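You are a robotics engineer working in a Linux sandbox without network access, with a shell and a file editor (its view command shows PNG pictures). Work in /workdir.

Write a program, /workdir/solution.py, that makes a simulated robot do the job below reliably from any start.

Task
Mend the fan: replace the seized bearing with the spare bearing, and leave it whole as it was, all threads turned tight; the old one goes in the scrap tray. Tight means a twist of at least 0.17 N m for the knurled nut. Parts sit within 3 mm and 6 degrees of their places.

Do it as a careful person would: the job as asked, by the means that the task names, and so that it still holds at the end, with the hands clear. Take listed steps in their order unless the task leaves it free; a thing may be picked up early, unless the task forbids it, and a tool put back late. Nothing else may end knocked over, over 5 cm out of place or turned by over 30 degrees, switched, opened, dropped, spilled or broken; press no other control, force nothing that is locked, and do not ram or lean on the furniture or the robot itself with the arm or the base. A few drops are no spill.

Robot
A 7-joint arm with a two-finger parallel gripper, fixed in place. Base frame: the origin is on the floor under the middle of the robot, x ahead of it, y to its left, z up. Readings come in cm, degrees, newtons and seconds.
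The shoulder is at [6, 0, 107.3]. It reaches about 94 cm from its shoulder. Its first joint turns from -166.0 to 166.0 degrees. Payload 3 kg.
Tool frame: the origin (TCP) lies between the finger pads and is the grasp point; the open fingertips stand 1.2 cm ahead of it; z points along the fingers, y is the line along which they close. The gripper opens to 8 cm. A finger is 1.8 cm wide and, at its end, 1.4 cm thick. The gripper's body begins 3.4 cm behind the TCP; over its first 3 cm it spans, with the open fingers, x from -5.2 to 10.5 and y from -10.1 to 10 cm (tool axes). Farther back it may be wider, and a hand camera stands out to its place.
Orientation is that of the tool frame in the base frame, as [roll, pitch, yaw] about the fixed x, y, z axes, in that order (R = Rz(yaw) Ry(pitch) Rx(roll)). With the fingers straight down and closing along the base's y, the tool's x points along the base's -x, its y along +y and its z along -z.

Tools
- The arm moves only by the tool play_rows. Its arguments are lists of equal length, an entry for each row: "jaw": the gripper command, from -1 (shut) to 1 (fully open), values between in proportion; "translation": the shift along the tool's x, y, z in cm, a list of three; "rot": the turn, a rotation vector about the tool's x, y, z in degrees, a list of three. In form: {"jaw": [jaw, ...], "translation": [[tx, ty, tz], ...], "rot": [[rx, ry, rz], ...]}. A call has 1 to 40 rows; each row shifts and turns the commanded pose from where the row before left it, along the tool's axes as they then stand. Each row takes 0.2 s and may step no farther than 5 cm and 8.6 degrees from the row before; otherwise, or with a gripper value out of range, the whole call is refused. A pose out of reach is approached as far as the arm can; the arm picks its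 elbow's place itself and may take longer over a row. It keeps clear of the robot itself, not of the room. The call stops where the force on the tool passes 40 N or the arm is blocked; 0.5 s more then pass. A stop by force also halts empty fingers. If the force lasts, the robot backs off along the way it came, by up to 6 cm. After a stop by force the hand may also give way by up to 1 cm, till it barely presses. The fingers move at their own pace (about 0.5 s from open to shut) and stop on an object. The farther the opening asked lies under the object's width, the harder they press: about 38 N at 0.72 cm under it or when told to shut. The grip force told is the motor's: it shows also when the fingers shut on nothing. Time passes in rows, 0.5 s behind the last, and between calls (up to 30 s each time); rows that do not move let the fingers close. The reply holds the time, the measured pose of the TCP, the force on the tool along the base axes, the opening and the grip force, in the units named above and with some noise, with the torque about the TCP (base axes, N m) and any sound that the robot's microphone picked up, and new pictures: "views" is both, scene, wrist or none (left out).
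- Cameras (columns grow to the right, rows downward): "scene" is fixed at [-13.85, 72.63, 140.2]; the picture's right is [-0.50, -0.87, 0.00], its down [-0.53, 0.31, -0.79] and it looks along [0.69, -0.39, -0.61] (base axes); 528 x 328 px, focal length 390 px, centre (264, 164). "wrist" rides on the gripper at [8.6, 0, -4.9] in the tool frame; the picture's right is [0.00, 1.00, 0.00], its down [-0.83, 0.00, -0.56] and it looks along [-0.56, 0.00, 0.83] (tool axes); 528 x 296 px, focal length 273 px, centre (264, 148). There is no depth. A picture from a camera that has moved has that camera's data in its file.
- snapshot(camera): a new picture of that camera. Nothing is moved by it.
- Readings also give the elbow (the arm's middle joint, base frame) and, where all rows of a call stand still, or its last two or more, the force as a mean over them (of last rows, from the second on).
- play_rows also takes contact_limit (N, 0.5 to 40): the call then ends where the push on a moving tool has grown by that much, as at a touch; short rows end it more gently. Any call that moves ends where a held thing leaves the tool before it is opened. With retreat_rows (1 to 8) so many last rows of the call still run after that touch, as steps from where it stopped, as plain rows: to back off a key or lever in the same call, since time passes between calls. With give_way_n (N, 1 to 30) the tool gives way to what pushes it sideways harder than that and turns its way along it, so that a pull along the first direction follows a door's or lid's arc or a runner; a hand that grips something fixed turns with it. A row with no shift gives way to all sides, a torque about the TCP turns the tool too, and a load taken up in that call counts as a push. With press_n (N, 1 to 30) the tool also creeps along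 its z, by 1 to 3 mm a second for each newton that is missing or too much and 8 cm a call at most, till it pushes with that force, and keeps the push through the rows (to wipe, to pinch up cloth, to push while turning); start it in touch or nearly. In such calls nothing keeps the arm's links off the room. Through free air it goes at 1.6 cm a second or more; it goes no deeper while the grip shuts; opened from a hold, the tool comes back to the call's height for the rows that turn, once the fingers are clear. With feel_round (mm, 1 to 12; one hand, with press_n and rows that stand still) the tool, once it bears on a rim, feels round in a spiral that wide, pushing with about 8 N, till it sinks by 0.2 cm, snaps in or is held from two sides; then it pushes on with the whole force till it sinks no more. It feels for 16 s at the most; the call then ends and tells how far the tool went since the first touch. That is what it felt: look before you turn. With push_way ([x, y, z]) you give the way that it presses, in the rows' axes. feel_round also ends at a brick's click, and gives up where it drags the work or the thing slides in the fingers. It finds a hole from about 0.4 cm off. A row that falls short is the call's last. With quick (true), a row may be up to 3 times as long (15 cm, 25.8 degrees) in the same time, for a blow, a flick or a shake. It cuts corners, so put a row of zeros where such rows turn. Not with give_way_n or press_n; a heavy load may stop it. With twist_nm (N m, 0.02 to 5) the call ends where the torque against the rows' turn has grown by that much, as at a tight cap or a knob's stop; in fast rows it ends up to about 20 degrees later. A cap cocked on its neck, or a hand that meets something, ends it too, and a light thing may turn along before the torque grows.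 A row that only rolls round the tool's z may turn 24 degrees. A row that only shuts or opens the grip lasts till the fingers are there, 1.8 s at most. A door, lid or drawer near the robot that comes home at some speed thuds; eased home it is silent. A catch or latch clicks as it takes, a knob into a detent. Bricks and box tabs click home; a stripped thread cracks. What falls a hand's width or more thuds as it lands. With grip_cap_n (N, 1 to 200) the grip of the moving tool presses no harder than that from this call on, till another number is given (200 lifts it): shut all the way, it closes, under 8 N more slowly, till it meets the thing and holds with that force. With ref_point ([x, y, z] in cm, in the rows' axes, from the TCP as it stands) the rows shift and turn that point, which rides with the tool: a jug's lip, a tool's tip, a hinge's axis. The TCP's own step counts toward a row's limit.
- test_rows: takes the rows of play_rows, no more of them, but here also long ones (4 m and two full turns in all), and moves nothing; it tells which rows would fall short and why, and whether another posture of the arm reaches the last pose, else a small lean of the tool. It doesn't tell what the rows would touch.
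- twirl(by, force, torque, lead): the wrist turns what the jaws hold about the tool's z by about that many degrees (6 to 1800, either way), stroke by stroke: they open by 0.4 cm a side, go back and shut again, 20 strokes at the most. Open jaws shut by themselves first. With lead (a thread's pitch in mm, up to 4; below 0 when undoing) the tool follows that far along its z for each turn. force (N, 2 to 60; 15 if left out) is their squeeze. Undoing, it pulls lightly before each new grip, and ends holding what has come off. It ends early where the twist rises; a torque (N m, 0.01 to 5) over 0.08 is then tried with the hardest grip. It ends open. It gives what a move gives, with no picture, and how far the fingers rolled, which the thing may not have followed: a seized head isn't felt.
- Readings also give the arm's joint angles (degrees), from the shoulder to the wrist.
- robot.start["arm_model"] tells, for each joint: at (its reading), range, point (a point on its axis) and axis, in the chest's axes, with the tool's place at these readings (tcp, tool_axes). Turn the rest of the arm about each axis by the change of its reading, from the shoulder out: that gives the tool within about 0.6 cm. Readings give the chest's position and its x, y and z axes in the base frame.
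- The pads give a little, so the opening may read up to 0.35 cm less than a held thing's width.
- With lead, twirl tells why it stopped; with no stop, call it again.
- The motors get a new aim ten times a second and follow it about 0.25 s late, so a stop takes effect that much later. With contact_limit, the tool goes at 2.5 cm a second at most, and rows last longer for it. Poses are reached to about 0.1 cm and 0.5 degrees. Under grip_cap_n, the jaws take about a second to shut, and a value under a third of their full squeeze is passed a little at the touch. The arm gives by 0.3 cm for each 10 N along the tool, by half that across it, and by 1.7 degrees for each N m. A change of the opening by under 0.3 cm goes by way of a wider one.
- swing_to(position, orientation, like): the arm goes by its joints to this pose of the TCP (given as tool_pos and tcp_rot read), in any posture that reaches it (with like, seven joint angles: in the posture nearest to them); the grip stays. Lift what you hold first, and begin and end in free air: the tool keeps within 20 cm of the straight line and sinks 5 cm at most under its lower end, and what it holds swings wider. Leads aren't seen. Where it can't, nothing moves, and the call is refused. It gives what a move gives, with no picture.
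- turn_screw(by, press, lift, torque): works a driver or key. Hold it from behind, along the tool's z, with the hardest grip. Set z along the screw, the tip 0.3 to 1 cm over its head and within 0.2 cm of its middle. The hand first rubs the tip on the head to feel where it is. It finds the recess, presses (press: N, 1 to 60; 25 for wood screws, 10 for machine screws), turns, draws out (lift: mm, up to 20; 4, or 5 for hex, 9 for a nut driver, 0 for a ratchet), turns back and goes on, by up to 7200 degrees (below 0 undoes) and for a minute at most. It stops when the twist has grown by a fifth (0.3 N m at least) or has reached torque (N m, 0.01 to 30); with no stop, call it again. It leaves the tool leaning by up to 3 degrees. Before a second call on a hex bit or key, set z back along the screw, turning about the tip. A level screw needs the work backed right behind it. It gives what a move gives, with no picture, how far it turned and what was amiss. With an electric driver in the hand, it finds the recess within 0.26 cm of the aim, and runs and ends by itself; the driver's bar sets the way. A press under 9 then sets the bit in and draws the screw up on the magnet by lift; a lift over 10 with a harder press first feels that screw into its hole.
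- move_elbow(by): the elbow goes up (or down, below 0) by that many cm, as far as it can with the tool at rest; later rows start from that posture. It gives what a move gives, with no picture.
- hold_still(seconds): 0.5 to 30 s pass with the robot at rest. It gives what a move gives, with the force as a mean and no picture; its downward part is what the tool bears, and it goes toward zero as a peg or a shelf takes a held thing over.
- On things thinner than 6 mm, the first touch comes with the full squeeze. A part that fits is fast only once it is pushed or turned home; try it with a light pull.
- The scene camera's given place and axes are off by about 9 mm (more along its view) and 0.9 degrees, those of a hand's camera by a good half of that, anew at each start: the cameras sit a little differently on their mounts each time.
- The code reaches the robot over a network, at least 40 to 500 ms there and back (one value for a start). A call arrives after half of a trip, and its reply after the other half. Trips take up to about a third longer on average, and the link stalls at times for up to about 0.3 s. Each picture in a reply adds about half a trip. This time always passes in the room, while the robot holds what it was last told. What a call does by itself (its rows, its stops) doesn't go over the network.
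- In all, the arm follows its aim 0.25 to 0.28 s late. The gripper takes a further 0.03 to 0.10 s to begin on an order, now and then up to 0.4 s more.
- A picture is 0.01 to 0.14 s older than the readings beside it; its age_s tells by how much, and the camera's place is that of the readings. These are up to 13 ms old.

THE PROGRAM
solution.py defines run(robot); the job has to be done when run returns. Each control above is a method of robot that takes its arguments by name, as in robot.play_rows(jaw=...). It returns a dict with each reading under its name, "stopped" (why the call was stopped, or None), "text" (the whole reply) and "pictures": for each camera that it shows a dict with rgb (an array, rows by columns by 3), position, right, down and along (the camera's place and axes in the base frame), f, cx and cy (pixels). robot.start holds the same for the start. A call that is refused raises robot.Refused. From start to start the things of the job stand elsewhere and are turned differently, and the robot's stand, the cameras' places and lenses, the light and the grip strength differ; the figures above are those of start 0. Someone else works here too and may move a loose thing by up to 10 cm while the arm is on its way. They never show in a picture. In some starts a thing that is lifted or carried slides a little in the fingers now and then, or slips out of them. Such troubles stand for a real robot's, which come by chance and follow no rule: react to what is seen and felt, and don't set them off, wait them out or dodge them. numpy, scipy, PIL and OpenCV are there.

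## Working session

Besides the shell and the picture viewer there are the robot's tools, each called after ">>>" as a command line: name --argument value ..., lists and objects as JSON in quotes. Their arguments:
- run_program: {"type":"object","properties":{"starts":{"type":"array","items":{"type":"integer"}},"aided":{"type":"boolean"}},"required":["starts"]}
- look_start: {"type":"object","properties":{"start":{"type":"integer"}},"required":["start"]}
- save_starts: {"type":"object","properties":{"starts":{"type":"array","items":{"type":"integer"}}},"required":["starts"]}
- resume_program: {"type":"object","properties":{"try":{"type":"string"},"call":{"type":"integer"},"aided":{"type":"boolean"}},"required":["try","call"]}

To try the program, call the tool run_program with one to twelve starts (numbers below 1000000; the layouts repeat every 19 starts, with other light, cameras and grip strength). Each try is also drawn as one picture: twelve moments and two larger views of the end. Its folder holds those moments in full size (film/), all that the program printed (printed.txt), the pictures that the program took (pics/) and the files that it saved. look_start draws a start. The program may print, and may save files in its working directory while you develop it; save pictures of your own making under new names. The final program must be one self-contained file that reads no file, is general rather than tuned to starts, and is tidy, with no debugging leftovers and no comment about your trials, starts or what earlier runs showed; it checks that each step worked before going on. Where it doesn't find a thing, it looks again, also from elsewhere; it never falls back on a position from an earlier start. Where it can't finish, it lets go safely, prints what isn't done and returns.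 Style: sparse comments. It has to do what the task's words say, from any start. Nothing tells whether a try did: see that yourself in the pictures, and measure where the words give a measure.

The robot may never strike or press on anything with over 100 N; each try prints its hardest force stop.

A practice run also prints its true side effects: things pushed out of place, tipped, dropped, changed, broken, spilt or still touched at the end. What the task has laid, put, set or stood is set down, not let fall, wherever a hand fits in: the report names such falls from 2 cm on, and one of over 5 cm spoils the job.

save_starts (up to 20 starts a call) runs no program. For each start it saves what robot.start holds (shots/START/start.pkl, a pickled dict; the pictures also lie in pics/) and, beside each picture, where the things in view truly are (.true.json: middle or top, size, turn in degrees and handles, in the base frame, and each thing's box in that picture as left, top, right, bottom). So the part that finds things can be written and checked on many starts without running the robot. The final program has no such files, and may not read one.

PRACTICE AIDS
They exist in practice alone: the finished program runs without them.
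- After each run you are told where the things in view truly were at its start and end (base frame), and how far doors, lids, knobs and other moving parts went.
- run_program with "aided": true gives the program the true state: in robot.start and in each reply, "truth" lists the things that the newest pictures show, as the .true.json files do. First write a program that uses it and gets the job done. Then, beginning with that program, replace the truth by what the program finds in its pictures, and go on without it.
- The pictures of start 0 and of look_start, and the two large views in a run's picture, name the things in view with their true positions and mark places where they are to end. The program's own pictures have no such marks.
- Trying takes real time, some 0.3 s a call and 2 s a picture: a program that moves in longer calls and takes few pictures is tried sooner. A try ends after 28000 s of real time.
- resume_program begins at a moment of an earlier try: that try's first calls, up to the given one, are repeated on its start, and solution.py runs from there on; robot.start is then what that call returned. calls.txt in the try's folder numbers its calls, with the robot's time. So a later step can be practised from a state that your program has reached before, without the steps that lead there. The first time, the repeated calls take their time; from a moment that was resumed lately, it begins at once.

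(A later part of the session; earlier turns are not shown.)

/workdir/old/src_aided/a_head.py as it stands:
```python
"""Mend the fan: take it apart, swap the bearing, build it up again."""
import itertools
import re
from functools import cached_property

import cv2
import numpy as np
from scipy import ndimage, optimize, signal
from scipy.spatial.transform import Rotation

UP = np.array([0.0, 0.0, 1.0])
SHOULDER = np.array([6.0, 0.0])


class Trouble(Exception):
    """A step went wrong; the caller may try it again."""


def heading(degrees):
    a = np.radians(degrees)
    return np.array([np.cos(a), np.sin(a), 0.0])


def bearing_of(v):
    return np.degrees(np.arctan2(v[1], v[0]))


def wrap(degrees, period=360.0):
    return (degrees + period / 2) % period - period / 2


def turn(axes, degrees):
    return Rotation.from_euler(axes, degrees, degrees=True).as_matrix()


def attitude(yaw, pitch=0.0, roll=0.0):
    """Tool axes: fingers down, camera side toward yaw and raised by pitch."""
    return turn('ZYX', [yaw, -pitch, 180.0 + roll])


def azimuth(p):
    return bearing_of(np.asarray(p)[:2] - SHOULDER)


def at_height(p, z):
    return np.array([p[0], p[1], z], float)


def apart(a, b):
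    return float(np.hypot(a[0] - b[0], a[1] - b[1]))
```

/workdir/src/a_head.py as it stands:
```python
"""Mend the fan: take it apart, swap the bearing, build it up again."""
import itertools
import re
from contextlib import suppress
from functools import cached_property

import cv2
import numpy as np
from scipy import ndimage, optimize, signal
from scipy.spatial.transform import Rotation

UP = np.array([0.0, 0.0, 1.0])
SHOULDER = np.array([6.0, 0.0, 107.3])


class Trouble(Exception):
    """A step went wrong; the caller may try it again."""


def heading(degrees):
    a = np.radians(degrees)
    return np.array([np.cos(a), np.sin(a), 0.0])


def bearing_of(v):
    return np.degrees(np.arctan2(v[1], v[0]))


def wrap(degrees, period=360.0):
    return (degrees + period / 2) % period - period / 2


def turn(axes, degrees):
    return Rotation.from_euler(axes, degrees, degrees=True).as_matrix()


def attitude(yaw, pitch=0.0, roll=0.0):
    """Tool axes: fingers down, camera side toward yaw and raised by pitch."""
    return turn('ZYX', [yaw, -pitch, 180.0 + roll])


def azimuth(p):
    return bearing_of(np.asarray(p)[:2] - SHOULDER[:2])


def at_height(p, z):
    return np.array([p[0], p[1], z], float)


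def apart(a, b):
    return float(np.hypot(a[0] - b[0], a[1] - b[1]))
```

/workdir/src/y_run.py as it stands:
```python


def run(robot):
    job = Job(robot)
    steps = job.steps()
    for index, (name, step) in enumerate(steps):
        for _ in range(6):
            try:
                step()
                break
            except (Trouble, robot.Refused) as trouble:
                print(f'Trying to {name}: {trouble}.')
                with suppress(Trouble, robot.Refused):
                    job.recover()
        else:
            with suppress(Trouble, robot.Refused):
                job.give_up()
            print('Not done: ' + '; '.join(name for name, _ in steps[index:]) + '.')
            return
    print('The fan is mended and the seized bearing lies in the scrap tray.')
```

>>> run_program --starts '[71,75,79,81,82,83,84,85,86,87,88,89]'

```text
start 71: the program ran to its end; ended at 1092 s after 416 calls; force stops 0; side effects: none; picture: runs/032_start71/film.png
truly, at the start (base frame, cm): exhaust fan motor middle [38.7, 71.5, 80.3], turned -30.0 degrees; end shield middle [37.8, 69.9, 81.5], turned -30.0 degrees; spare bearing middle [60.2, 54.5, 74.4], turned -162.0 degrees; knurled nut middle [33.2, 72.5, 81.4], turned -30.0 degrees; knurled nut middle [42.4, 67.3, 81.4], turned -30.0 degrees; fan impeller middle [37.8, 69.9, 86.2], turned -30.0 degrees; tray top [10.0, 76.0, 74.4], turned 0.0 degrees
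truly, at the end (base frame, cm): exhaust fan motor middle [37.4, 71.5, 80.3], turned -31.0 degrees; end shield middle [36.5, 70.0, 81.5], turned -31.0 degrees; knurled nut middle [31.9, 72.7, 81.4], turned -64.0 degrees; knurled nut middle [41.1, 67.3, 81.4], turned 14.0 degrees; fan impeller middle [19.7, 57.9, 75.6], turned -9.0 degrees; seized bearing middle [9.0, 75.9, 74.8], turned -90.0 degrees; tray top [10.0, 76.0, 74.4], turned 0.0 degrees; fan leaflet middle [51.9, 97.8, 87.3], turned -1.0 degrees; scrap tray middle [10.0, 76.0, 75.2], turned 0.0 degrees
393 Trying to screw on the second nut: the nut is not between the fingers.
405 Trying to screw on the second nut: the hand cannot get at the nut.
408 Trying to screw on the second nut: the hand cannot get at the nut.
410 Trying to screw on the second nut: the hand cannot get at the nut.
412 Trying to screw on the second nut: the hand cannot get at the nut.
414 Trying to screw on the second nut: the hand cannot get at the nut.
416 Not done: screw on the second nut; fit the impeller; clear the hand.

start 75: the program ran to its end; ended at 1414 s after 523 calls; force stops 0; side effects: none; picture: runs/032_start75/film.png
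truly, at the start (base frame, cm): exhaust fan motor middle [39.5, -20.1, 80.3], turned -122.0 degrees; end shield middle [37.9, -19.1, 81.5], turned -122.0 degrees; spare bearing middle [36.7, -34.3, 74.4], turned 63.0 degrees; knurled nut middle [40.8, -14.6, 81.4], turned -122.0 degrees; knurled nut middle [35.1, -23.6, 81.4], turned -122.0 degrees; fan impeller middle [37.9, -19.1, 86.2], turned -122.0 degrees; tray top [51.0, 5.0, 74.4], turned -90.0 degrees; scrap tray middle [51.0, 5.0, 75.2], turned -90.0 degrees
truly, at the end (base frame, cm): exhaust fan motor middle [39.5, -20.1, 80.3], turned -121.0 degrees; end shield middle [37.9, -19.2, 81.5], turned -122.0 degrees; knurled nut middle [40.7, -14.6, 81.4], turned -156.0 degrees; knurled nut middle [35.2, -23.7, 81.4], turned -2.0 degrees; fan impeller middle [37.9, -19.1, 86.2], turned -123.0 degrees; seized bearing middle [50.9, 5.7, 74.8], turned -3.0 degrees; tray top [51.0, 5.0, 74.4], turned -90.0 degrees; fan leaflet middle [68.8, -25.7, 87.3], turned -105.0 degrees; scrap tray middle [51.0, 5.0, 75.2], turned -90.0 degrees
295 Trying to screw on the first nut: the nut slipped out of the fingers.
523 The fan is mended and the seized bearing lies in the scrap tray.

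start 79: the program ran to its end; ended at 1048 s after 437 calls; force stops 0; side effects: none; picture: runs/032_start79/film.png
truly, at the start (base frame, cm): exhaust fan motor middle [42.0, 50.8, 80.3], turned -115.0 degrees; end shield middle [40.3, 51.5, 81.5], turned -115.0 degrees; spare bearing middle [63.7, 27.7, 74.4], turned 97.0 degrees; knurled nut middle [42.5, 56.4, 81.4], turned -115.0 degrees; knurled nut middle [38.1, 46.7, 81.4], turned -115.0 degrees; fan impeller middle [40.3, 51.6, 86.2], turned -115.0 degrees; tray top [32.5, 75.0, 74.4], turned -45.0 degrees
truly, at the end (base frame, cm): exhaust fan motor middle [41.9, 50.8, 80.3], turned -114.0 degrees; end shield middle [40.2, 51.5, 81.5], turned -115.0 degrees; knurled nut middle [42.4, 56.4, 81.4], turned 127.0 degrees; knurled nut middle [38.1, 46.7, 81.4], turned -158.0 degrees; fan impeller middle [40.2, 51.5, 86.2], turned -115.0 degrees; seized bearing middle [31.9, 75.5, 74.8], turned -134.0 degrees; tray top [32.5, 75.0, 74.4], turned -45.0 degrees; fan leaflet middle [69.7, 64.3, 87.3], turned -35.0 degrees; scrap tray middle [32.5, 75.0, 75.2], turned -45.0 degrees
437 The fan is mended and the seized bearing lies in the scrap tray.

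start 81: the program ran to its end; ended at 1076 s after 430 calls; force stops 1, the hardest at 40 N; side effects: none; picture: runs/032_start81/film.png
truly, at the start (base frame, cm): exhaust fan motor middle [30.2, 38.7, 80.3], turned 19.0 degrees; end shield middle [30.8, 36.9, 81.5], turned 19.0 degrees; spare bearing middle [16.8, 52.1, 74.4], turned 19.0 degrees; knurled nut middle [25.8, 35.2, 81.4], turned 19.0 degrees; knurled nut middle [35.8, 38.6, 81.4], turned 19.0 degrees; fan impeller middle [30.8, 36.9, 86.2], turned 19.0 degrees; tray top [0.0, 51.0, 74.4], turned 0.0 degrees; fan leaflet middle [42.2, 69.8, 87.3], turned 7.0 degrees
truly, at the end (base frame, cm): exhaust fan motor middle [30.2, 38.5, 80.3], turned 18.0 degrees; end shield middle [30.8, 36.8, 81.5], turned 17.0 degrees; knurled nut middle [25.7, 35.2, 81.4], turned -44.0 degrees; knurled nut middle [35.8, 38.3, 81.4], turned -143.0 degrees; fan impeller middle [30.8, 36.7, 86.2], turned 18.0 degrees; seized bearing middle [-1.0, 51.0, 74.8], turned 90.0 degrees; tray top [0.0, 51.0, 74.4], turned 0.0 degrees; fan leaflet middle [42.2, 69.8, 87.3], turned 7.0 degrees; scrap tray middle [0.0, 51.0, 75.2], turned 0.0 degrees
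430 The fan is mended and the seized bearing lies in the scrap tray.

start 82: the program ran to its end; ended at 1183 s after 450 calls; force stops 0; side effects: none; picture: runs/032_start82/film.png
truly, at the start (base frame, cm): exhaust fan motor middle [28.7, 52.2, 80.3], turned 18.0 degrees; end shield middle [29.3, 50.5, 81.5], turned 18.0 degrees; spare bearing middle [45.6, 60.1, 74.4], turned 102.0 degrees; fan impeller middle [29.3, 50.5, 86.2], turned 18.0 degrees; tray top [5.0, 61.0, 74.4], turned 0.0 degrees; fan leaflet middle [41.2, 77.0, 87.3], turned 2.0 degrees
truly, at the end (base frame, cm): exhaust fan motor middle [28.9, 52.0, 80.3], turned 19.0 degrees; end shield middle [29.6, 50.2, 81.5], turned 19.0 degrees; knurled nut middle [24.5, 48.5, 81.4], turned -14.0 degrees; knurled nut middle [34.5, 52.1, 81.4], turned 6.0 degrees; fan impeller middle [29.5, 50.3, 86.2], turned 19.0 degrees; seized bearing middle [4.4, 60.8, 74.8], turned 63.0 degrees; tray top [5.0, 61.0, 74.4], turned 0.0 degrees; fan leaflet middle [41.2, 77.0, 87.3], turned 2.0 degrees; scrap tray middle [5.0, 61.0, 75.2], turned 0.0 degrees
198 Trying to fit the spare bearing: the spare bearing slipped out of the fingers.
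450 The fan is mended and the seized bearing lies in the scrap tray.

start 83: the program ran to its end; ended at 1190 s after 502 calls; force stops 0; side effects: none; picture: runs/032_start83/film.png
truly, at the start (base frame, cm): exhaust fan motor middle [23.2, 52.0, 80.3], turned -58.0 degrees; end shield middle [21.6, 51.1, 81.5], turned -58.0 degrees; spare bearing middle [44.2, 52.6, 74.4], turned -169.0 degrees; knurled nut middle [18.8, 55.6, 81.4], turned -58.0 degrees; knurled nut middle [24.4, 46.6, 81.4], turned -58.0 degrees; fan impeller middle [21.6, 51.1, 86.2], turned -58.0 degrees; tray top [0.0, 61.0, 74.4], turned 0.0 degrees; scrap tray middle [0.0, 61.0, 75.2], turned 0.0 degrees
truly, at the end (base frame, cm): exhaust fan motor middle [23.0, 51.9, 80.3], turned -58.0 degrees; end shield middle [21.5, 50.9, 81.5], turned -57.0 degrees; knurled nut middle [18.7, 55.4, 81.4], turned -159.0 degrees; knurled nut middle [24.4, 46.4, 81.4], turned -82.0 degrees; fan impeller middle [21.5, 50.9, 86.2], turned -58.0 degrees; seized bearing middle [-0.7, 60.9, 74.8], turned -85.0 degrees; tray top [0.0, 61.0, 74.4], turned 0.0 degrees; fan leaflet middle [27.8, 81.7, 87.3], turned -2.0 degrees; scrap tray middle [0.0, 61.0, 75.2], turned 0.0 degrees
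383 Trying to screw on the second nut: the nut slipped out of the fingers.
456 Trying to fit the impeller: the impeller slipped out of the fingers.
502 The fan is mended and the seized bearing lies in the scrap tray.

start 84: the program ran to its end; ended at 1208 s after 503 calls; force stops 0; side effects: none; picture: runs/032_start84/film.png
truly, at the start (base frame, cm): exhaust fan motor middle [25.9, 48.8, 80.3], turned -9.0 degrees; end shield middle [25.7, 47.1, 81.5], turned -9.0 degrees; spare bearing middle [29.3, 61.0, 74.4], turned -13.0 degrees; knurled nut middle [20.4, 47.9, 81.4], turned -9.0 degrees; knurled nut middle [30.9, 46.2, 81.4], turned -9.0 degrees; fan impeller middle [25.7, 47.0, 86.2], turned -9.0 degrees; tray top [5.0, 56.0, 74.4], turned 0.0 degrees; scrap tray middle [5.0, 56.0, 75.2], turned 0.0 degrees
truly, at the end (base frame, cm): exhaust fan motor middle [26.0, 48.6, 80.3], turned -9.0 degrees; end shield middle [25.7, 46.9, 81.5], turned -10.0 degrees; knurled nut middle [20.4, 47.7, 81.4], turned 161.0 degrees; fan impeller middle [25.7, 46.9, 86.2], turned -9.0 degrees; seized bearing middle [4.2, 56.0, 74.8], turned 90.0 degrees; tray top [5.0, 56.0, 74.4], turned 0.0 degrees; fan leaflet middle [35.9, 75.3, 87.3], turned 0.0 degrees; scrap tray middle [5.0, 56.0, 75.2], turned 0.0 degrees
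31 Trying to take off the impeller: the impeller slipped out of the fingers.
147 Trying to take off the second nut: the nut slipped out of the fingers.
369 Trying to screw on the second nut: found no place to set the nut down.
392 Trying to screw on the second nut: row 1 steps farther than a row can; nothing moved.
502 The fan is mended and the seized bearing lies in the scrap tray.

start 85: the program ran to its end; ended at 1048 s after 408 calls; force stops 0; side effects: none; picture: runs/032_start85/film.png
truly, at the start (base frame, cm): exhaust fan motor middle [40.6, 48.2, 80.3], turned -17.0 degrees; end shield middle [40.1, 46.5, 81.5], turned -17.0 degrees; spare bearing middle [54.1, 34.8, 74.4], turned -68.0 degrees; knurled nut middle [35.0, 48.0, 81.4], turned -17.0 degrees; fan impeller middle [40.1, 46.5, 86.2], turned -17.0 degrees; tray top [5.0, 51.0, 74.4], turned 0.0 degrees; fan leaflet middle [46.9, 71.8, 87.3], turned 6.0 degrees
truly, at the end (base frame, cm): exhaust fan motor middle [40.6, 48.2, 80.3], turned -17.0 degrees; end shield middle [40.1, 46.4, 81.5], turned -17.0 degrees; knurled nut middle [35.0, 48.0, 81.4], turned 26.0 degrees; knurled nut middle [45.1, 44.9, 81.4], turned -39.0 degrees; fan impeller middle [40.1, 46.5, 86.2], turned -17.0 degrees; tray top [5.0, 51.0, 74.4], turned 0.0 degrees; fan leaflet middle [46.9, 71.8, 87.3], turned 6.0 degrees
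408 The fan is mended and the seized bearing lies in the scrap tray.

start 86: the program ran to its end; ended at 1141 s after 444 calls; force stops 0; side effects: none; picture: runs/032_start86/film.png
truly, at the start (base frame, cm): exhaust fan motor middle [30.7, 56.0, 80.3], turned -39.0 degrees; end shield middle [29.5, 54.6, 81.5], turned -39.0 degrees; spare bearing middle [61.2, 54.3, 74.4], turned 11.0 degrees; knurled nut middle [25.4, 57.9, 81.4], turned -39.0 degrees; knurled nut middle [33.7, 51.3, 81.4], turned -39.0 degrees; fan impeller middle [29.5, 54.6, 86.2], turned -39.0 degrees; tray top [5.0, 61.0, 74.4], turned 0.0 degrees; scrap tray middle [5.0, 61.0, 75.2], turned 0.0 degrees
truly, at the end (base frame, cm): exhaust fan motor middle [30.4, 55.9, 80.3], turned -37.0 degrees; end shield middle [29.3, 54.5, 81.5], turned -37.0 degrees; knurled nut middle [25.1, 57.6, 81.4], turned 20.0 degrees; knurled nut middle [33.6, 51.3, 81.4], turned -58.0 degrees; fan impeller middle [29.3, 54.5, 86.2], turned -37.0 degrees; fan leaflet middle [45.2, 81.9, 87.3], turned 5.0 degrees; scrap tray middle [5.0, 61.0, 75.2], turned 0.0 degrees
444 The fan is mended and the seized bearing lies in the scrap tray.

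start 87: the program ran to its end; ended at 1080 s after 415 calls; force stops 0; side effects: none; picture: runs/032_start87/film.png
truly, at the start (base frame, cm): exhaust fan motor middle [53.2, -31.4, 80.3], turned -94.0 degrees; end shield middle [51.4, -31.2, 81.5], turned -94.0 degrees; spare bearing middle [34.8, -27.2, 74.4], turned 13.0 degrees; knurled nut middle [51.8, -26.0, 81.4], turned -94.0 degrees; knurled nut middle [51.0, -36.5, 81.4], turned -94.0 degrees; fan impeller middle [51.4, -31.2, 86.2], turned -94.0 degrees; tray top [51.0, 5.0, 74.4], turned -90.0 degrees; fan leaflet middle [74.1, -30.4, 87.3], turned -90.0 degrees; scrap tray middle [51.0, 5.0, 75.2], turned -90.0 degrees
truly, at the end (base frame, cm): exhaust fan motor middle [53.1, -31.4, 80.3], turned -94.0 degrees; end shield middle [51.3, -31.3, 81.5], turned -95.0 degrees; knurled nut middle [51.7, -25.9, 81.4], turned -129.0 degrees; knurled nut middle [50.9, -36.5, 81.4], turned -42.0 degrees; fan impeller middle [51.3, -31.2, 86.2], turned -94.0 degrees; seized bearing middle [50.9, 5.8, 74.8], turned -151.0 degrees; tray top [51.0, 5.0, 74.4], turned -90.0 degrees; fan leaflet middle [74.1, -30.4, 87.3], turned -90.0 degrees
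415 The fan is mended and the seized bearing lies in the scrap tray.

start 88: the program ran to its end; ended at 1046 s after 421 calls; force stops 0; side effects: none; picture: runs/032_start88/film.png
truly, at the start (base frame, cm): exhaust fan motor middle [27.9, 45.8, 80.3], turned 8.0 degrees; end shield middle [28.1, 44.0, 81.5], turned 8.0 degrees; spare bearing middle [41.1, 58.5, 74.4], turned 21.0 degrees; knurled nut middle [22.9, 43.3, 81.4], turned 8.0 degrees; knurled nut middle [33.4, 44.8, 81.4], turned 8.0 degrees; fan impeller middle [28.1, 44.0, 86.2], turned 8.0 degrees; fan leaflet middle [31.4, 77.9, 87.3], turned 0.0 degrees; scrap tray middle [0.0, 56.0, 75.2], turned 0.0 degrees
truly, at the end (base frame, cm): exhaust fan motor middle [27.9, 45.6, 80.3], turned 6.0 degrees; end shield middle [28.1, 43.8, 81.5], turned 6.0 degrees; knurled nut middle [22.9, 43.3, 81.4], turned 15.0 degrees; knurled nut middle [33.4, 44.4, 81.4], turned -109.0 degrees; fan impeller middle [28.1, 43.8, 86.2], turned 6.0 degrees; seized bearing middle [-0.9, 56.1, 74.8], turned 90.0 degrees; tray top [0.0, 56.0, 74.4], turned 0.0 degrees; fan leaflet middle [31.4, 77.9, 87.3], turned 0.0 degrees; scrap tray middle [0.0, 56.0, 75.2], turned 0.0 degrees
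421 The fan is mended and the seized bearing lies in the scrap tray.

start 89: the program ran to its end; ended at 1101 s after 433 calls; force stops 0; side effects: none; picture: runs/032_start89/film.png
truly, at the start (base frame, cm): exhaust fan motor middle [51.8, 31.5, 80.3], turned -6.0 degrees; end shield middle [51.6, 29.7, 81.5], turned -6.0 degrees; spare bearing middle [70.3, 13.5, 74.4], turned 157.0 degrees; knurled nut middle [46.3, 30.2, 81.4], turned -6.0 degrees; fan impeller middle [51.6, 29.7, 86.2], turned -6.0 degrees; tray top [39.6, 60.8, 74.4], turned -45.0 degrees
truly, at the end (base frame, cm): exhaust fan motor middle [51.9, 31.5, 80.3], turned -8.0 degrees; end shield middle [51.7, 29.7, 81.5], turned -8.0 degrees; knurled nut middle [46.4, 30.5, 81.4], turned -22.0 degrees; fan impeller middle [51.7, 29.7, 86.2], turned -8.0 degrees; seized bearing middle [38.9, 61.4, 74.8], turned 30.0 degrees; tray top [39.6, 60.8, 74.4], turned -45.0 degrees; fan leaflet middle [71.5, 56.9, 87.3], turned -48.0 degrees; scrap tray middle [39.6, 60.8, 75.2], turned -45.0 degrees
433 The fan is mended and the seized bearing lies in the scrap tray.
```

```bash
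cd /workdir; python3 lg.py 032_start71 372 406 r m | cut -c1-175 | grep -v "^[0-9]* 1  p" | grep -v "^\* cand"
```

```text
373 11 {c2.5} p[33.32 72.56 83.09] r[180.0 0.0 15.0] f[0.5 -0.6 -1.2] M[0.0 -0.02 0.0] w2.21 g29.8
> lower<fit_nut
374 5 {c2.0} p[33.32 72.55 82.92] r[180.0 0.1 15.0] f[0.0 0.3 0.0] M[0.03 0.06 -0.01] w2.21 g29.3 row 3TOUCH
> strokes<fit_nut
375 6  p[33.31 72.56 82.9] r[179.9 -0.1 -75.1] f[-2.9 -3.5 0.1] M[-0.02 -0.01 0.01] w2.21 g30.0
> let_go<fit_nut
376 2  p[33.31 72.56 82.9] r[179.9 -0.1 -75.2] F[-0.31 -0.03 0.27] M[-0.01 0.02 0.0] w3.5 g0.2
> fit_nut
> strokes<tighten<fit_nut
383 33 {tw0.12 cap25.0} p[33.3 72.39 82.96] r[179.9 -0.1 -75.5] f[-3.8 -3.4 1.6] M[0.02 -0.04 -0.03] w2.21 g22.1
384 33 {tw0.12 cap25.0} p[33.27 72.42 82.83] r[179.9 -0.2 -75.3] f[-3.6 -3.5 0.2] M[-0.03 -0.01 -0.01] w2.2 g22.5
385 33 {tw0.12 cap25.0} p[33.26 72.34 82.76] r[179.7 -0.1 -75.1] f[-4.7 -8.1 2.0] M[-0.06 0.02 0.04] w2.23 g22.3
386 33 {tw0.12 cap25.0} p[33.21 72.38 82.65] r[179.8 -0.2 -75.1] f[-5.2 -5.2 2.4] M[-0.07 0.12 0.02] w2.23 g22.5
387 33 {tw0.12 cap25.0} p[33.16 72.38 82.45] r[179.8 -0.3 -75.6] f[-6.5 -8.1 1.4] M[-0.01 0.07 0.02] w2.23 g22.1
388 33 {tw0.12 cap25.0} p[33.15 72.4 82.47] r[179.7 -0.2 -74.9] f[-4.9 -5.4 0.7] M[0.04 0.03 0.02] w2.2 g22.7
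389 33 {tw0.12 cap25.0} p[33.12 72.48 82.46] r[179.8 -0.2 -75.1] f[-7.9 -7.8 2.9] M[-0.02 0.05 -0.01] w2.2 g22.5
390 33 {tw0.12 cap25.0} p[33.02 72.34 82.47] r[179.8 -0.2 -75.0] f[-5.8 -6.8 1.8] M[-0.07 0.13 -0.02] w2.18 g22.4
391 33 {tw0.12 cap25.0} p[33.38 72.41 82.43] r[-179.8 0.0 -25.2] f[2.0 3.8 0.3] M[-0.07 -0.02 0.02] w2.18 g22.6 row 11the torque grew by the amount asked
392 19 {cap42.0} p[33.19 72.31 82.37] r[179.8 -0.1 -75.1] f[-3.4 -6.7 1.4] M[0.02 0.07 0.19] w2.13 g37.6
393 19 {cap42.0} p[33.92 72.13 82.48] r[-179.9 -0.4 -21.3] f[0.0 -0.2 -0.5] M[-0.01 0.01 -0.02] w0.0 g28.0 row 14the held thing left the tool
!! Trying to screw on the second nut: the nut is not between the fingers.
> recover
394 2  p[33.92 72.13 82.49] r[-179.8 -0.4 -21.5] F[-0.01 -0.15 -0.11] M[-0.01 0.0 0.01] w3.5 g0.0
> rise<recover
395 10  p[33.96 72.01 91.64] r[-179.8 -0.4 -21.5] f[0.5 -0.5 -0.4] M[0.01 0.03 0.01] w3.5 g0.0
> motor_views<search<pick_up
396 4 {} p[37.96 70.0 93.01] r[179.8 -0.2 -40.5] f[0.1 0.1 -0.1] M[0.03 0.02 -0.03] w3.5 g0.1 #49
397 11 {} p[33.41 72.68 89.47] r[180.0 0.0 -110.9] f[-0.3 0.8 0.1] M[0.03 0.01 0.01] w3.5 g0.1 #50
* lift_of None | nut/lost [33.33 72.46 81.1 ] t-91.2 tilt0 s0.00
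> search<pick_up<fit_nut
398 13 {} p[31.39 67.27 102.1] r[179.8 0.1 164.5] f[-0.8 0.2 -0.1] M[0.02 -0.02 0.03] w3.5 g0.1 #51
399 17 {} p[31.34 67.4 102.13] r[-179.9 0.0 -75.6] f[-0.4 0.2 -0.4] M[-0.02 0.0 0.0] w3.5 g0.0 #52
400 17 {} p[31.45 67.42 101.92] r[-179.8 0.0 44.6] f[0.6 -0.4 -1.1] M[0.03 -0.05 0.0] w3.5 g0.1 #53
> look_closer<search<pick_up
401 28 {} p[32.23 72.49 88.13] r[-179.9 -0.5 -151.1] f[0.0 -0.4 -0.6] M[0.04 -0.02 -0.01] w3.5 g0.0 #54
> rise<look_closer<search
> look_closer<search<pick_up
403 12 {} p[34.57 71.56 90.25] r[-179.6 -0.1 -70.9] f[-0.2 -0.1 -0.6] M[0.0 0.01 -0.01] w3.5 g0.1 #55
* look_closer [35.93 74.14 74.44] t179.7 tilt50 s0.35 | nut/lost [33.33 72.46 81.1 ] t-91.2 tilt0 s0.00 8s
* search None | nut/table [35.93 74.14 74.44] t179.7 tilt50 s0.35 20s
> pick_up<fit_nut
> move_to_the_open<pick_up<fit_nut
!! Trying to screw on the second nut: the hand cannot get at the nut.
> rise<recover
406 2  p[34.59 71.54 91.56] r[-179.6 -0.1 -71.0] f[-0.5 0.4 0.4] M[0.01 -0.01 0.01] w3.5 g0.1
> pick_up<fit_nut
```

```bash
cd /workdir && ls && wc -l a_head.py b_arm.py c_eye.py d_shape.py e_bench.py g_hands.py gg_looks.py h_job.py y_run.py && cat mk.sh && cat a_head.py b_arm.py
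```

```text
clean.py
dev.py
ed.py
exp.py
lg.py
lib0.py
mk.sh
old
pics
runs
sheet.py
shots
show.sh
solution.py
src
st.py
start0
t1.py
t2.py
t3.py
t_cal.py
t_fing.py
t_fing2.py
t_joint.py
v
0 totalwc: a_head.py: No such file or directory
wc: b_arm.py: No such file or directory
wc: c_eye.py: No such file or directory
wc: d_shape.py: No such file or directory
wc: e_bench.py: No such file or directory
wc: g_hands.py: No such file or directory
wc: gg_looks.py: No such file or directory
wc: h_job.py: No such file or directory
wc: y_run.py: No such file or directory
```

```bash
cd /workdir && cat g_hands.py
```

```text
cat: g_hands.py: No such file or directory
```

```bash
cd /workdir && cat gg_looks.py
```

```text
cat: gg_looks.py: No such file or directory
```

```bash
cd /workdir && cat h_job.py y_run.py
```

```text
cat: h_job.py: No such file or directory
cat: y_run.py: No such file or directory
```

```bash
cd /workdir && cat mk.sh ed.py && wc -l src/*.py && cat src/a_head.py src/b_arm.py
```

```text
cat src/a_head.py src/b_arm.py src/c_eye.py src/d_shape.py src/e_bench.py src/g_hands.py src/gg_looks.py src/h_job.py src/y_run.py > clean.py
if [ "$1" = clean ]; then cp clean.py solution.py; else cat clean.py src/z_dev.py exp.py > solution.py; fi
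python3 -m pyflakes clean.py 2>/dev/null; python3 -c "import solution"
A,B,C,D,E_,G,L,H,Y=['/workdir/src/'+x for x in ('a_head.py','b_arm.py','c_eye.py','d_shape.py','e_bench.py','g_hands.py','gg_looks.py','h_job.py','y_run.py')]
def sub(f,a,b,n=1):
    s=open(f).read(); assert s.count(a)>=1,(f,a); assert n!=1 or s.count(a)==1,(f,a,s.count(a)); open(f,'w').write(s.replace(a,b))
def cut(f,a,b,new):
    s=open(f).read(); i=s.index(a); j=s.index(b,i); open(f,'w').write(s[:i]+new+s[j:])
   51 src/a_head.py
  111 src/b_arm.py
  220 src/c_eye.py
  232 src/d_shape.py
  208 src/e_bench.py
  193 src/g_hands.py
  246 src/gg_looks.py
  387 src/h_job.py
   20 src/y_run.py
   78 src/z_dev.py
 1746 total
"""Mend the fan: take it apart, swap the bearing, build it up again."""
import itertools
import re
from contextlib import suppress
from functools import cached_property

import cv2
import numpy as np
from scipy import ndimage, optimize, signal
from scipy.spatial.transform import Rotation

UP = np.array([0.0, 0.0, 1.0])
SHOULDER = np.array([6.0, 0.0, 107.3])


class Trouble(Exception):
    """A step went wrong; the caller may try it again."""


def heading(degrees):
    a = np.radians(degrees)
    return np.array([np.cos(a), np.sin(a), 0.0])


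def bearing_of(v):
    return np.degrees(np.arctan2(v[1], v[0]))


def wrap(degrees, period=360.0):
    return (degrees + period / 2) % period - period / 2


def turn(axes, degrees):
    return Rotation.from_euler(axes, degrees, degrees=True).as_matrix()


def attitude(yaw, pitch=0.0, roll=0.0):
    """Tool axes: fingers down, camera side toward yaw and raised by pitch."""
    return turn('ZYX', [yaw, -pitch, 180.0 + roll])


def azimuth(p):
    return bearing_of(np.asarray(p)[:2] - SHOULDER[:2])


def at_height(p, z):
    return np.array([p[0], p[1], z], float)


def apart(a, b):
    return float(np.hypot(a[0] - b[0], a[1] - b[1]))


class Arm:
    """Moves of the hand, in the base frame, on top of play_rows."""

    TWIST = (-100.0, 185.0)  # what the last joint allows, from 'camera toward the robot'

    def __init__(self, robot):
        self.robot = robot
        self.sounds = []
        self.read(robot.start)
        self.opening = self.width

    def read(self, reply):
        self.reply = reply
        self.p = np.array(reply['tool_pos'], float)
        self.R = turn('xyz', reply['tcp_rot'])
        self.width = reply['grip_width']
        self.stopped = reply['stopped']
        self.force = np.array(reply.get('mean force') or reply['wrist_force'], float)
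        self.sounds += re.findall(r'[a-z]+', str(reply.get('heard') or ''))
        yaw, pitch, roll = Rotation.from_matrix(self.R).as_euler('ZYX', degrees=True)
        guess = azimuth(self.p) + 180.0 - reply['joint angles'][6]
        self.angles = np.array([guess + wrap(yaw - guess), -pitch, wrap(roll - 180.0)])
        return reply

    def play(self, shifts, turns, openings=None, **options):
        openings = [self.opening] * len(shifts) if openings is None else openings
        self.opening = openings[-1]
        return self.read(self.robot.play_rows(
            jaw=[float(np.clip(w / 4.0 - 1.0, -1.0, 1.0)) for w in openings],
            translation=np.asarray(shifts, float).tolist(),
            rot=np.asarray(turns, float).tolist(), **options))

    def unwrapped(self, p, yaw):
        middle = azimuth(p) + 180.0 + np.mean(self.TWIST)
        return middle + wrap(yaw - middle)

    def twist(self, p, yaw):
        return self.unwrapped(p, yaw) - azimuth(p) - 180.0

    def allows(self, p, yaw, swing=0.0):
        return self.TWIST[0] + swing <= self.twist(p, yaw) <= self.TWIST[1] - swing

    @staticmethod
    def rows(p0, angles0, p1, angles1, step, turn_step=8.0):
        n = int(max(1, np.ceil(np.linalg.norm(p1 - p0) / step),
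                    np.ceil(np.linalg.norm(angles1 - angles0) / turn_step)))
        axes = [attitude(*(angles0 + (angles1 - angles0) * i / n)) for i in range(n + 1)]
        shifts = [R.T @ (p1 - p0) / n for R in axes[:-1]]
        turns = [Rotation.from_matrix(a.T @ b).as_rotvec(degrees=True) for a, b in zip(axes, axes[1:])]
        return shifts, turns

    def move(self, p, yaw=None, pitch=0.0, roll=0.0, step=4.0, rest=0, **options):
        """Straight to a pose; False if something cut the move short."""
        p = np.asarray(p, float)
        angles = self.angles if yaw is None else np.array([self.unwrapped(p, yaw), pitch, roll])
        shifts, turns = self.rows(self.p, self.angles, p, angles, step, 7.5)
        shifts += [np.zeros(3)] * rest
        turns += [np.zeros(3)] * rest
        views = options.pop('views', 'none')
        for i in range(0, len(shifts), 40):
            last = i + 40 >= len(shifts)
            self.play(shifts[i:i + 40], turns[i:i + 40], views=views if last else 'none', **options)
            if self.stopped or 'out of reach' in self.reply['text']:
                return False
        return True

    def shift(self, by, step=1.0, rest=0, **options):
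        """A step from the commanded pose, which keeps whatever push there is."""
        by = np.asarray(by, float)
        n = int(np.clip(np.ceil(np.linalg.norm(by) / step), 1, 40 - rest))
        self.play([self.R.T @ by / n] * n + [np.zeros(3)] * rest, np.zeros((n + rest, 3)), **options)
        return not self.stopped

    def settle(self, p, within=0.05, height=0.1, tries=6):
        """Work the joints' stiction out until the tool reads p."""
        for _ in range(tries):
            miss = p - self.p
            if np.hypot(*miss[:2]) <= within and abs(miss[2]) <= height:
                return True
            self.shift(miss * 0.75)
        return apart(p, self.p) <= 2 * within

    def grip(self, opening, force=None, rest=1):
        options = {} if force is None else {'grip_cap_n': force}
        self.play(np.zeros((rest, 3)), np.zeros((rest, 3)), [opening] * rest, **options)
        return self.width

    @property
    def contorted(self):
        return abs(self.reply['joint angles'][2]) > 50.0

    def straighten(self):
        """Bring the elbow back over the line from the shoulder to the hand."""
        like = [azimuth(self.p), 10.0, 0.0, self.reply['joint angles'][3], 0.0, 55.0, -self.twist(self.p, self.angles[0])]
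        with suppress(self.robot.Refused):
            self.read(self.robot.swing_to(position=self.p.tolist(), orientation=list(self.reply['tcp_rot']),
                                          like=[float(angle) for angle in like]))

    def could(self, poses):
        """Whether the arm can pass through these (position, yaw, pitch) in turn."""
        shifts, turns = [], []
        p, angles = self.p, self.angles
        for goal, yaw, pitch in poses:
            aim = np.array([self.unwrapped(goal, yaw), pitch, 0.0])
            more = self.rows(p, angles, goal, aim, 4.0, 12.0)
            shifts, turns, p, angles = shifts + more[0], turns + more[1], goal, aim
        reply = self.robot.test_rows(jaw=[self.opening / 4.0 - 1.0] * len(shifts),
                                     translation=np.array(shifts).tolist(), rot=np.array(turns).tolist())
        return 'every row is in reach' in reply['text']
```

```bash
cd /workdir && cat src/g_hands.py
```

```text
class Hands:
    """Ways of handling the parts: travel, grip, set down, thread on, turn."""

    SQUEEZE = 30.0

    def __init__(self, robot):
        self.robot = robot
        self.arm = Arm(robot)
        self.impeller, self.shield = Part('impeller'), Part('end shield')
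        self.nuts = [Part('nut', 1), Part('nut', -1)]
        self.old, self.spare = Part('seized bearing'), Part('spare bearing')
        self.spare.place = 'lost'
        self.bench = Bench([self.impeller, self.shield, *self.nuts, self.old, self.spare])

    @property
    def held(self):
        return next((part for part in self.bench.parts if part.place == 'hand'), None)

    def held_pose(self, part):
        return Pose(self.arm.p + self.arm.R @ part.in_hand.p, self.arm.R @ part.in_hand.R)

    def take(self, part):
        """Note the part as held; the fingers have centred it between them."""
        R = self.arm.R
        part.place, part.in_hand = 'hand', Pose((part.pose.p - self.arm.p) @ R * (1, 0, 1), R.T @ part.pose.R)
        part.held_at = self.arm.width

    def check_hold(self):
        part = self.held
        if part and self.arm.width < part.held_at - 0.6:
            part.place, part.pose = 'lost', self.held_pose(part)
            raise Trouble(f'the {part.kind} slipped out of the fingers')

    def go(self, p, yaw=None, pitch=0.0, **options):
        arrived = self.arm.move(p, yaw, pitch, **options)
        self.check_hold()
        if not arrived and (self.arm.stopped or np.linalg.norm(self.arm.p - p) > 1.0):
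            raise Trouble(f'the arm did not get there ({self.arm.stopped or "out of reach"})')

    def rise(self, height, step=2.0):
        if self.arm.p[2] < self.bench.table + height - 0.3:
            self.go(at_height(self.arm.p, self.bench.table + height), step=step)

    def clear_height(self, stations):
        """The least height over the table at which the hand can pass the stations (x, y, yaw, pitch)."""
        bench, held = self.bench, self.held
        path = np.concatenate([np.linspace(a, b, int(max(apart(a, b) / 1.5, abs(b[2] - a[2]) / 8.0)) + 2)
                               for a, b in zip(stations, stations[1:])])
        height = 4.5 + (held.hang if held else 1.5)
        for x, y, yaw, pitch in path:
            while height < 40.0 and bench.room(np.array([x, y, bench.table + height]), yaw, pitch, self.arm.width, held, False) < 1.3:
                height += 0.5
        return height

    def travel(self, p, yaw, pitch=0.0, **options):
        """Up, across and down, keeping off the things on the table and the robot's own body."""
        arm, bench = self.arm, self.bench
        goal = np.array([p[0], p[1], arm.unwrapped(p, yaw), pitch])
        if apart(arm.p, p) > 1.0 or np.abs(goal[2:] - arm.angles[:2]).sum() > 5.0:
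            if arm.contorted and not self.held:
                self.rise(26.0)
                arm.straighten()
            start = np.array([*arm.p[:2], *arm.angles[:2]])
            stations = [start, bench.off_walls(start), bench.off_walls(goal), goal]
            middle = np.mean(stations[1:3], 0)
            if apart(middle, SHOULDER) < min(36.0, apart(p, SHOULDER) - 2.0, apart(arm.p, SHOULDER) - 2.0):
                stations.insert(2, np.array([*(SHOULDER + 38.0 * heading(azimuth(middle)))[:2], *middle[2:]]))
            height = self.clear_height(stations)
            self.rise(height)
            for station in stations[1:-1]:
                if apart(station, start) > 0.1 and apart(station, goal) > 0.1:
                    self.go(at_height(station, max(arm.p[2], p[2])), *station[2:], step=3.0)
            if p[2] < bench.table + height - 0.3:
                self.go(at_height(p, bench.table + height), yaw, pitch, step=3.0)
        self.go(p, yaw, pitch, step=3.0 if apart(arm.p, p) > 1.0 else 1.5, **options)

    def best_yaw(self, p, part, choices=None, pitch=0.0):
        """A yaw with room for the hand at p and the least twist of the wrist, and that room."""
        arm = self.arm
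        choices = azimuth(p) + 180.0 + np.arange(-90.0, 181.0, 10.0) if choices is None else choices
        rated = [(min(self.bench.room(p, yaw, pitch, part.opening, part), 3.0), -abs(arm.twist(p, yaw) - 10.0), yaw)
                 for yaw in choices if arm.allows(p, yaw)]
        room, _, yaw = max(rated, key=lambda r: r[0] + r[1] / 150.0, default=(-1.0, 0.0, 0.0))
        return yaw, room

    def lower(self, z, beyond=0.6, limit=2.5):
        """Down to a touch that is due at the height z; False if there was none."""
        arm = self.arm
        touched = arm.p[2] > z + 1.2 and not arm.shift((z + 1.0 - arm.p[2]) * UP, step=0.4, contact_limit=4.0)
        touched = touched or not arm.shift((z - beyond - arm.p[2]) * UP, step=0.1, contact_limit=limit)
        self.check_hold()
        return touched

    def reach_for(self, p):
        """Down round a part with open fingers."""
        arm = self.arm
        arm.settle(at_height(p, arm.p[2]), within=0.08, height=0.5)
        for z, step in ((p[2] + 1.6, 0.5), (p[2] + 0.1, 0.15)):
            if arm.p[2] > z + 0.05 and not arm.shift((z - arm.p[2]) * UP, step=step, contact_limit=3.5):
                if arm.p[2] > p[2] + 0.3:
                    raise Trouble('the fingers met something on the way down')
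                arm.shift(0.1 * UP)
                p = at_height(p, max(arm.p[2], p[2]))
        arm.settle(p, within=0.04, height=0.06)

    def close_on(self, part, force=SQUEEZE, play=0.25):
        width = self.arm.grip(0.0, force, rest=3)
        if abs(width - part.width) > play:
            self.arm.grip(min(8.0, max(part.opening, width + 1.0)), rest=2)
            raise Trouble(f'the fingers closed to {width:.1f} cm, not on the {part.kind}')

    def let_go(self, part, place):
        if part.place == 'hand':
            part.pose = self.held_pose(part)
        self.arm.grip(part.opening, rest=2)
        part.place = place

    def pulls(self, by=0.15):
        """Whether what the fingers hold stays fast under a light pull."""
        arm = self.arm
        arm.shift(np.zeros(3), rest=2)
        before, z = arm.force[2], arm.p[2]
        for lift in (1, 2, 3):
            arm.shift(by * UP, rest=3)
            fast = arm.force[2] < min(before, 0.0) - 2.0
            if fast or arm.p[2] > z + 1.4 * by + 0.05:
                break
        arm.shift(-lift * by * UP, step=by)
        return fast

    def press(self, force):
        """Push down in small steps till the force is there, then ease off."""
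        arm = self.arm
        for _ in range(30):
            arm.shift(-np.clip((force - arm.force[2]) / 60.0, 0.06, 0.2) * UP, rest=3)
            if arm.force[2] > force:
                break
        for _ in range(8):
            if arm.force[2] < 1.5:
                break
            arm.shift(min(arm.force[2] / 35.0, 0.3) * UP, rest=3)

    def thread_on(self, part, pin_top, entry):
        """Lower the held part over its pin till it is on by entry, feeling round if it bears on the pin's end."""
        arm, bench = self.arm, self.bench
        rim = at_height(bench.seat_of(part), bench.table + pin_top) - arm.R @ part.in_hand.p
        aim, depth = rim + 0.35 * UP, rim[2] - entry
        offsets = square_grid((0.0, 0.0), 0.48, 0.04)
        odds = np.exp(-np.sum(offsets ** 2, -1) / 0.03) + 0.02
        if arm.p[2] > rim[2] + 1.2:
            arm.settle(at_height(aim, arm.p[2]), within=0.1, height=0.5)
            arm.shift((rim[2] + 0.9 - arm.p[2]) * UP, step=0.4, contact_limit=4.0)
        for _ in range(25):
            self.check_hold()
            arm.settle(aim + at_height(offsets[peaks(ndimage.gaussian_filter(odds, 1.0), 1, 3)[0]], 0.0), within=0.035, height=0.15)
            for touches in range(5):
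                free = arm.shift((depth - 0.15 - arm.p[2]) * UP, step=0.08, contact_limit=2.5)
                self.check_hold()
                if free or arm.p[2] < depth:
                    return
                if arm.p[2] > rim[2] - 0.08:
                    odds *= 1.0 - 0.7 * np.exp(-np.sum((offsets - (arm.p - aim)[:2]) ** 2, -1) / 0.01)
                    if touches:
                        break
                arm.shift(np.zeros(3), rest=3)
                push = arm.force * (1, 1, 0)
                arm.shift(0.06 * push / max(np.linalg.norm(push), 1.0))
            arm.shift((aim[2] - arm.p[2]) * UP, step=0.3)
        raise Trouble(f'the {part.kind} would not go on')

    def strokes(self, nut, count, way, pace=22.5, climb=0.025, **options):
        """Quarter turns of a nut (way 1 tightens), with a new grip before each; False at a stop."""
        arm = self.arm
        back, ahead = 4, int(round(90.0 / pace))
        start = wrap(self.bench.motor.turn - arm.angles[0], 180.0)
        shifts, turns, openings = [], [], []
        for _ in range(count):
            again = -45.0 * way - start
            if abs(again) > 2.0 or arm.opening > 0.0:
                turns += [0.0] + [again / back] * back + [0.0, 0.0]
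                openings += [nut.opening] * (1 + back) + [0.0, 0.0]
                shifts += [0.0] * (back + 3)
            turns += [90.0 * way / ahead] * ahead
            openings += [0.0] * ahead
            shifts += [climb * way / ahead] * ahead
            start = 45.0 * way
        arm.play(np.outer(shifts, UP), np.outer(turns, UP), openings, **options)
        if arm.width < nut.width - 0.4:
            nut.place = 'lost'
            raise Trouble('the nut is not between the fingers')
        return not arm.stopped
```

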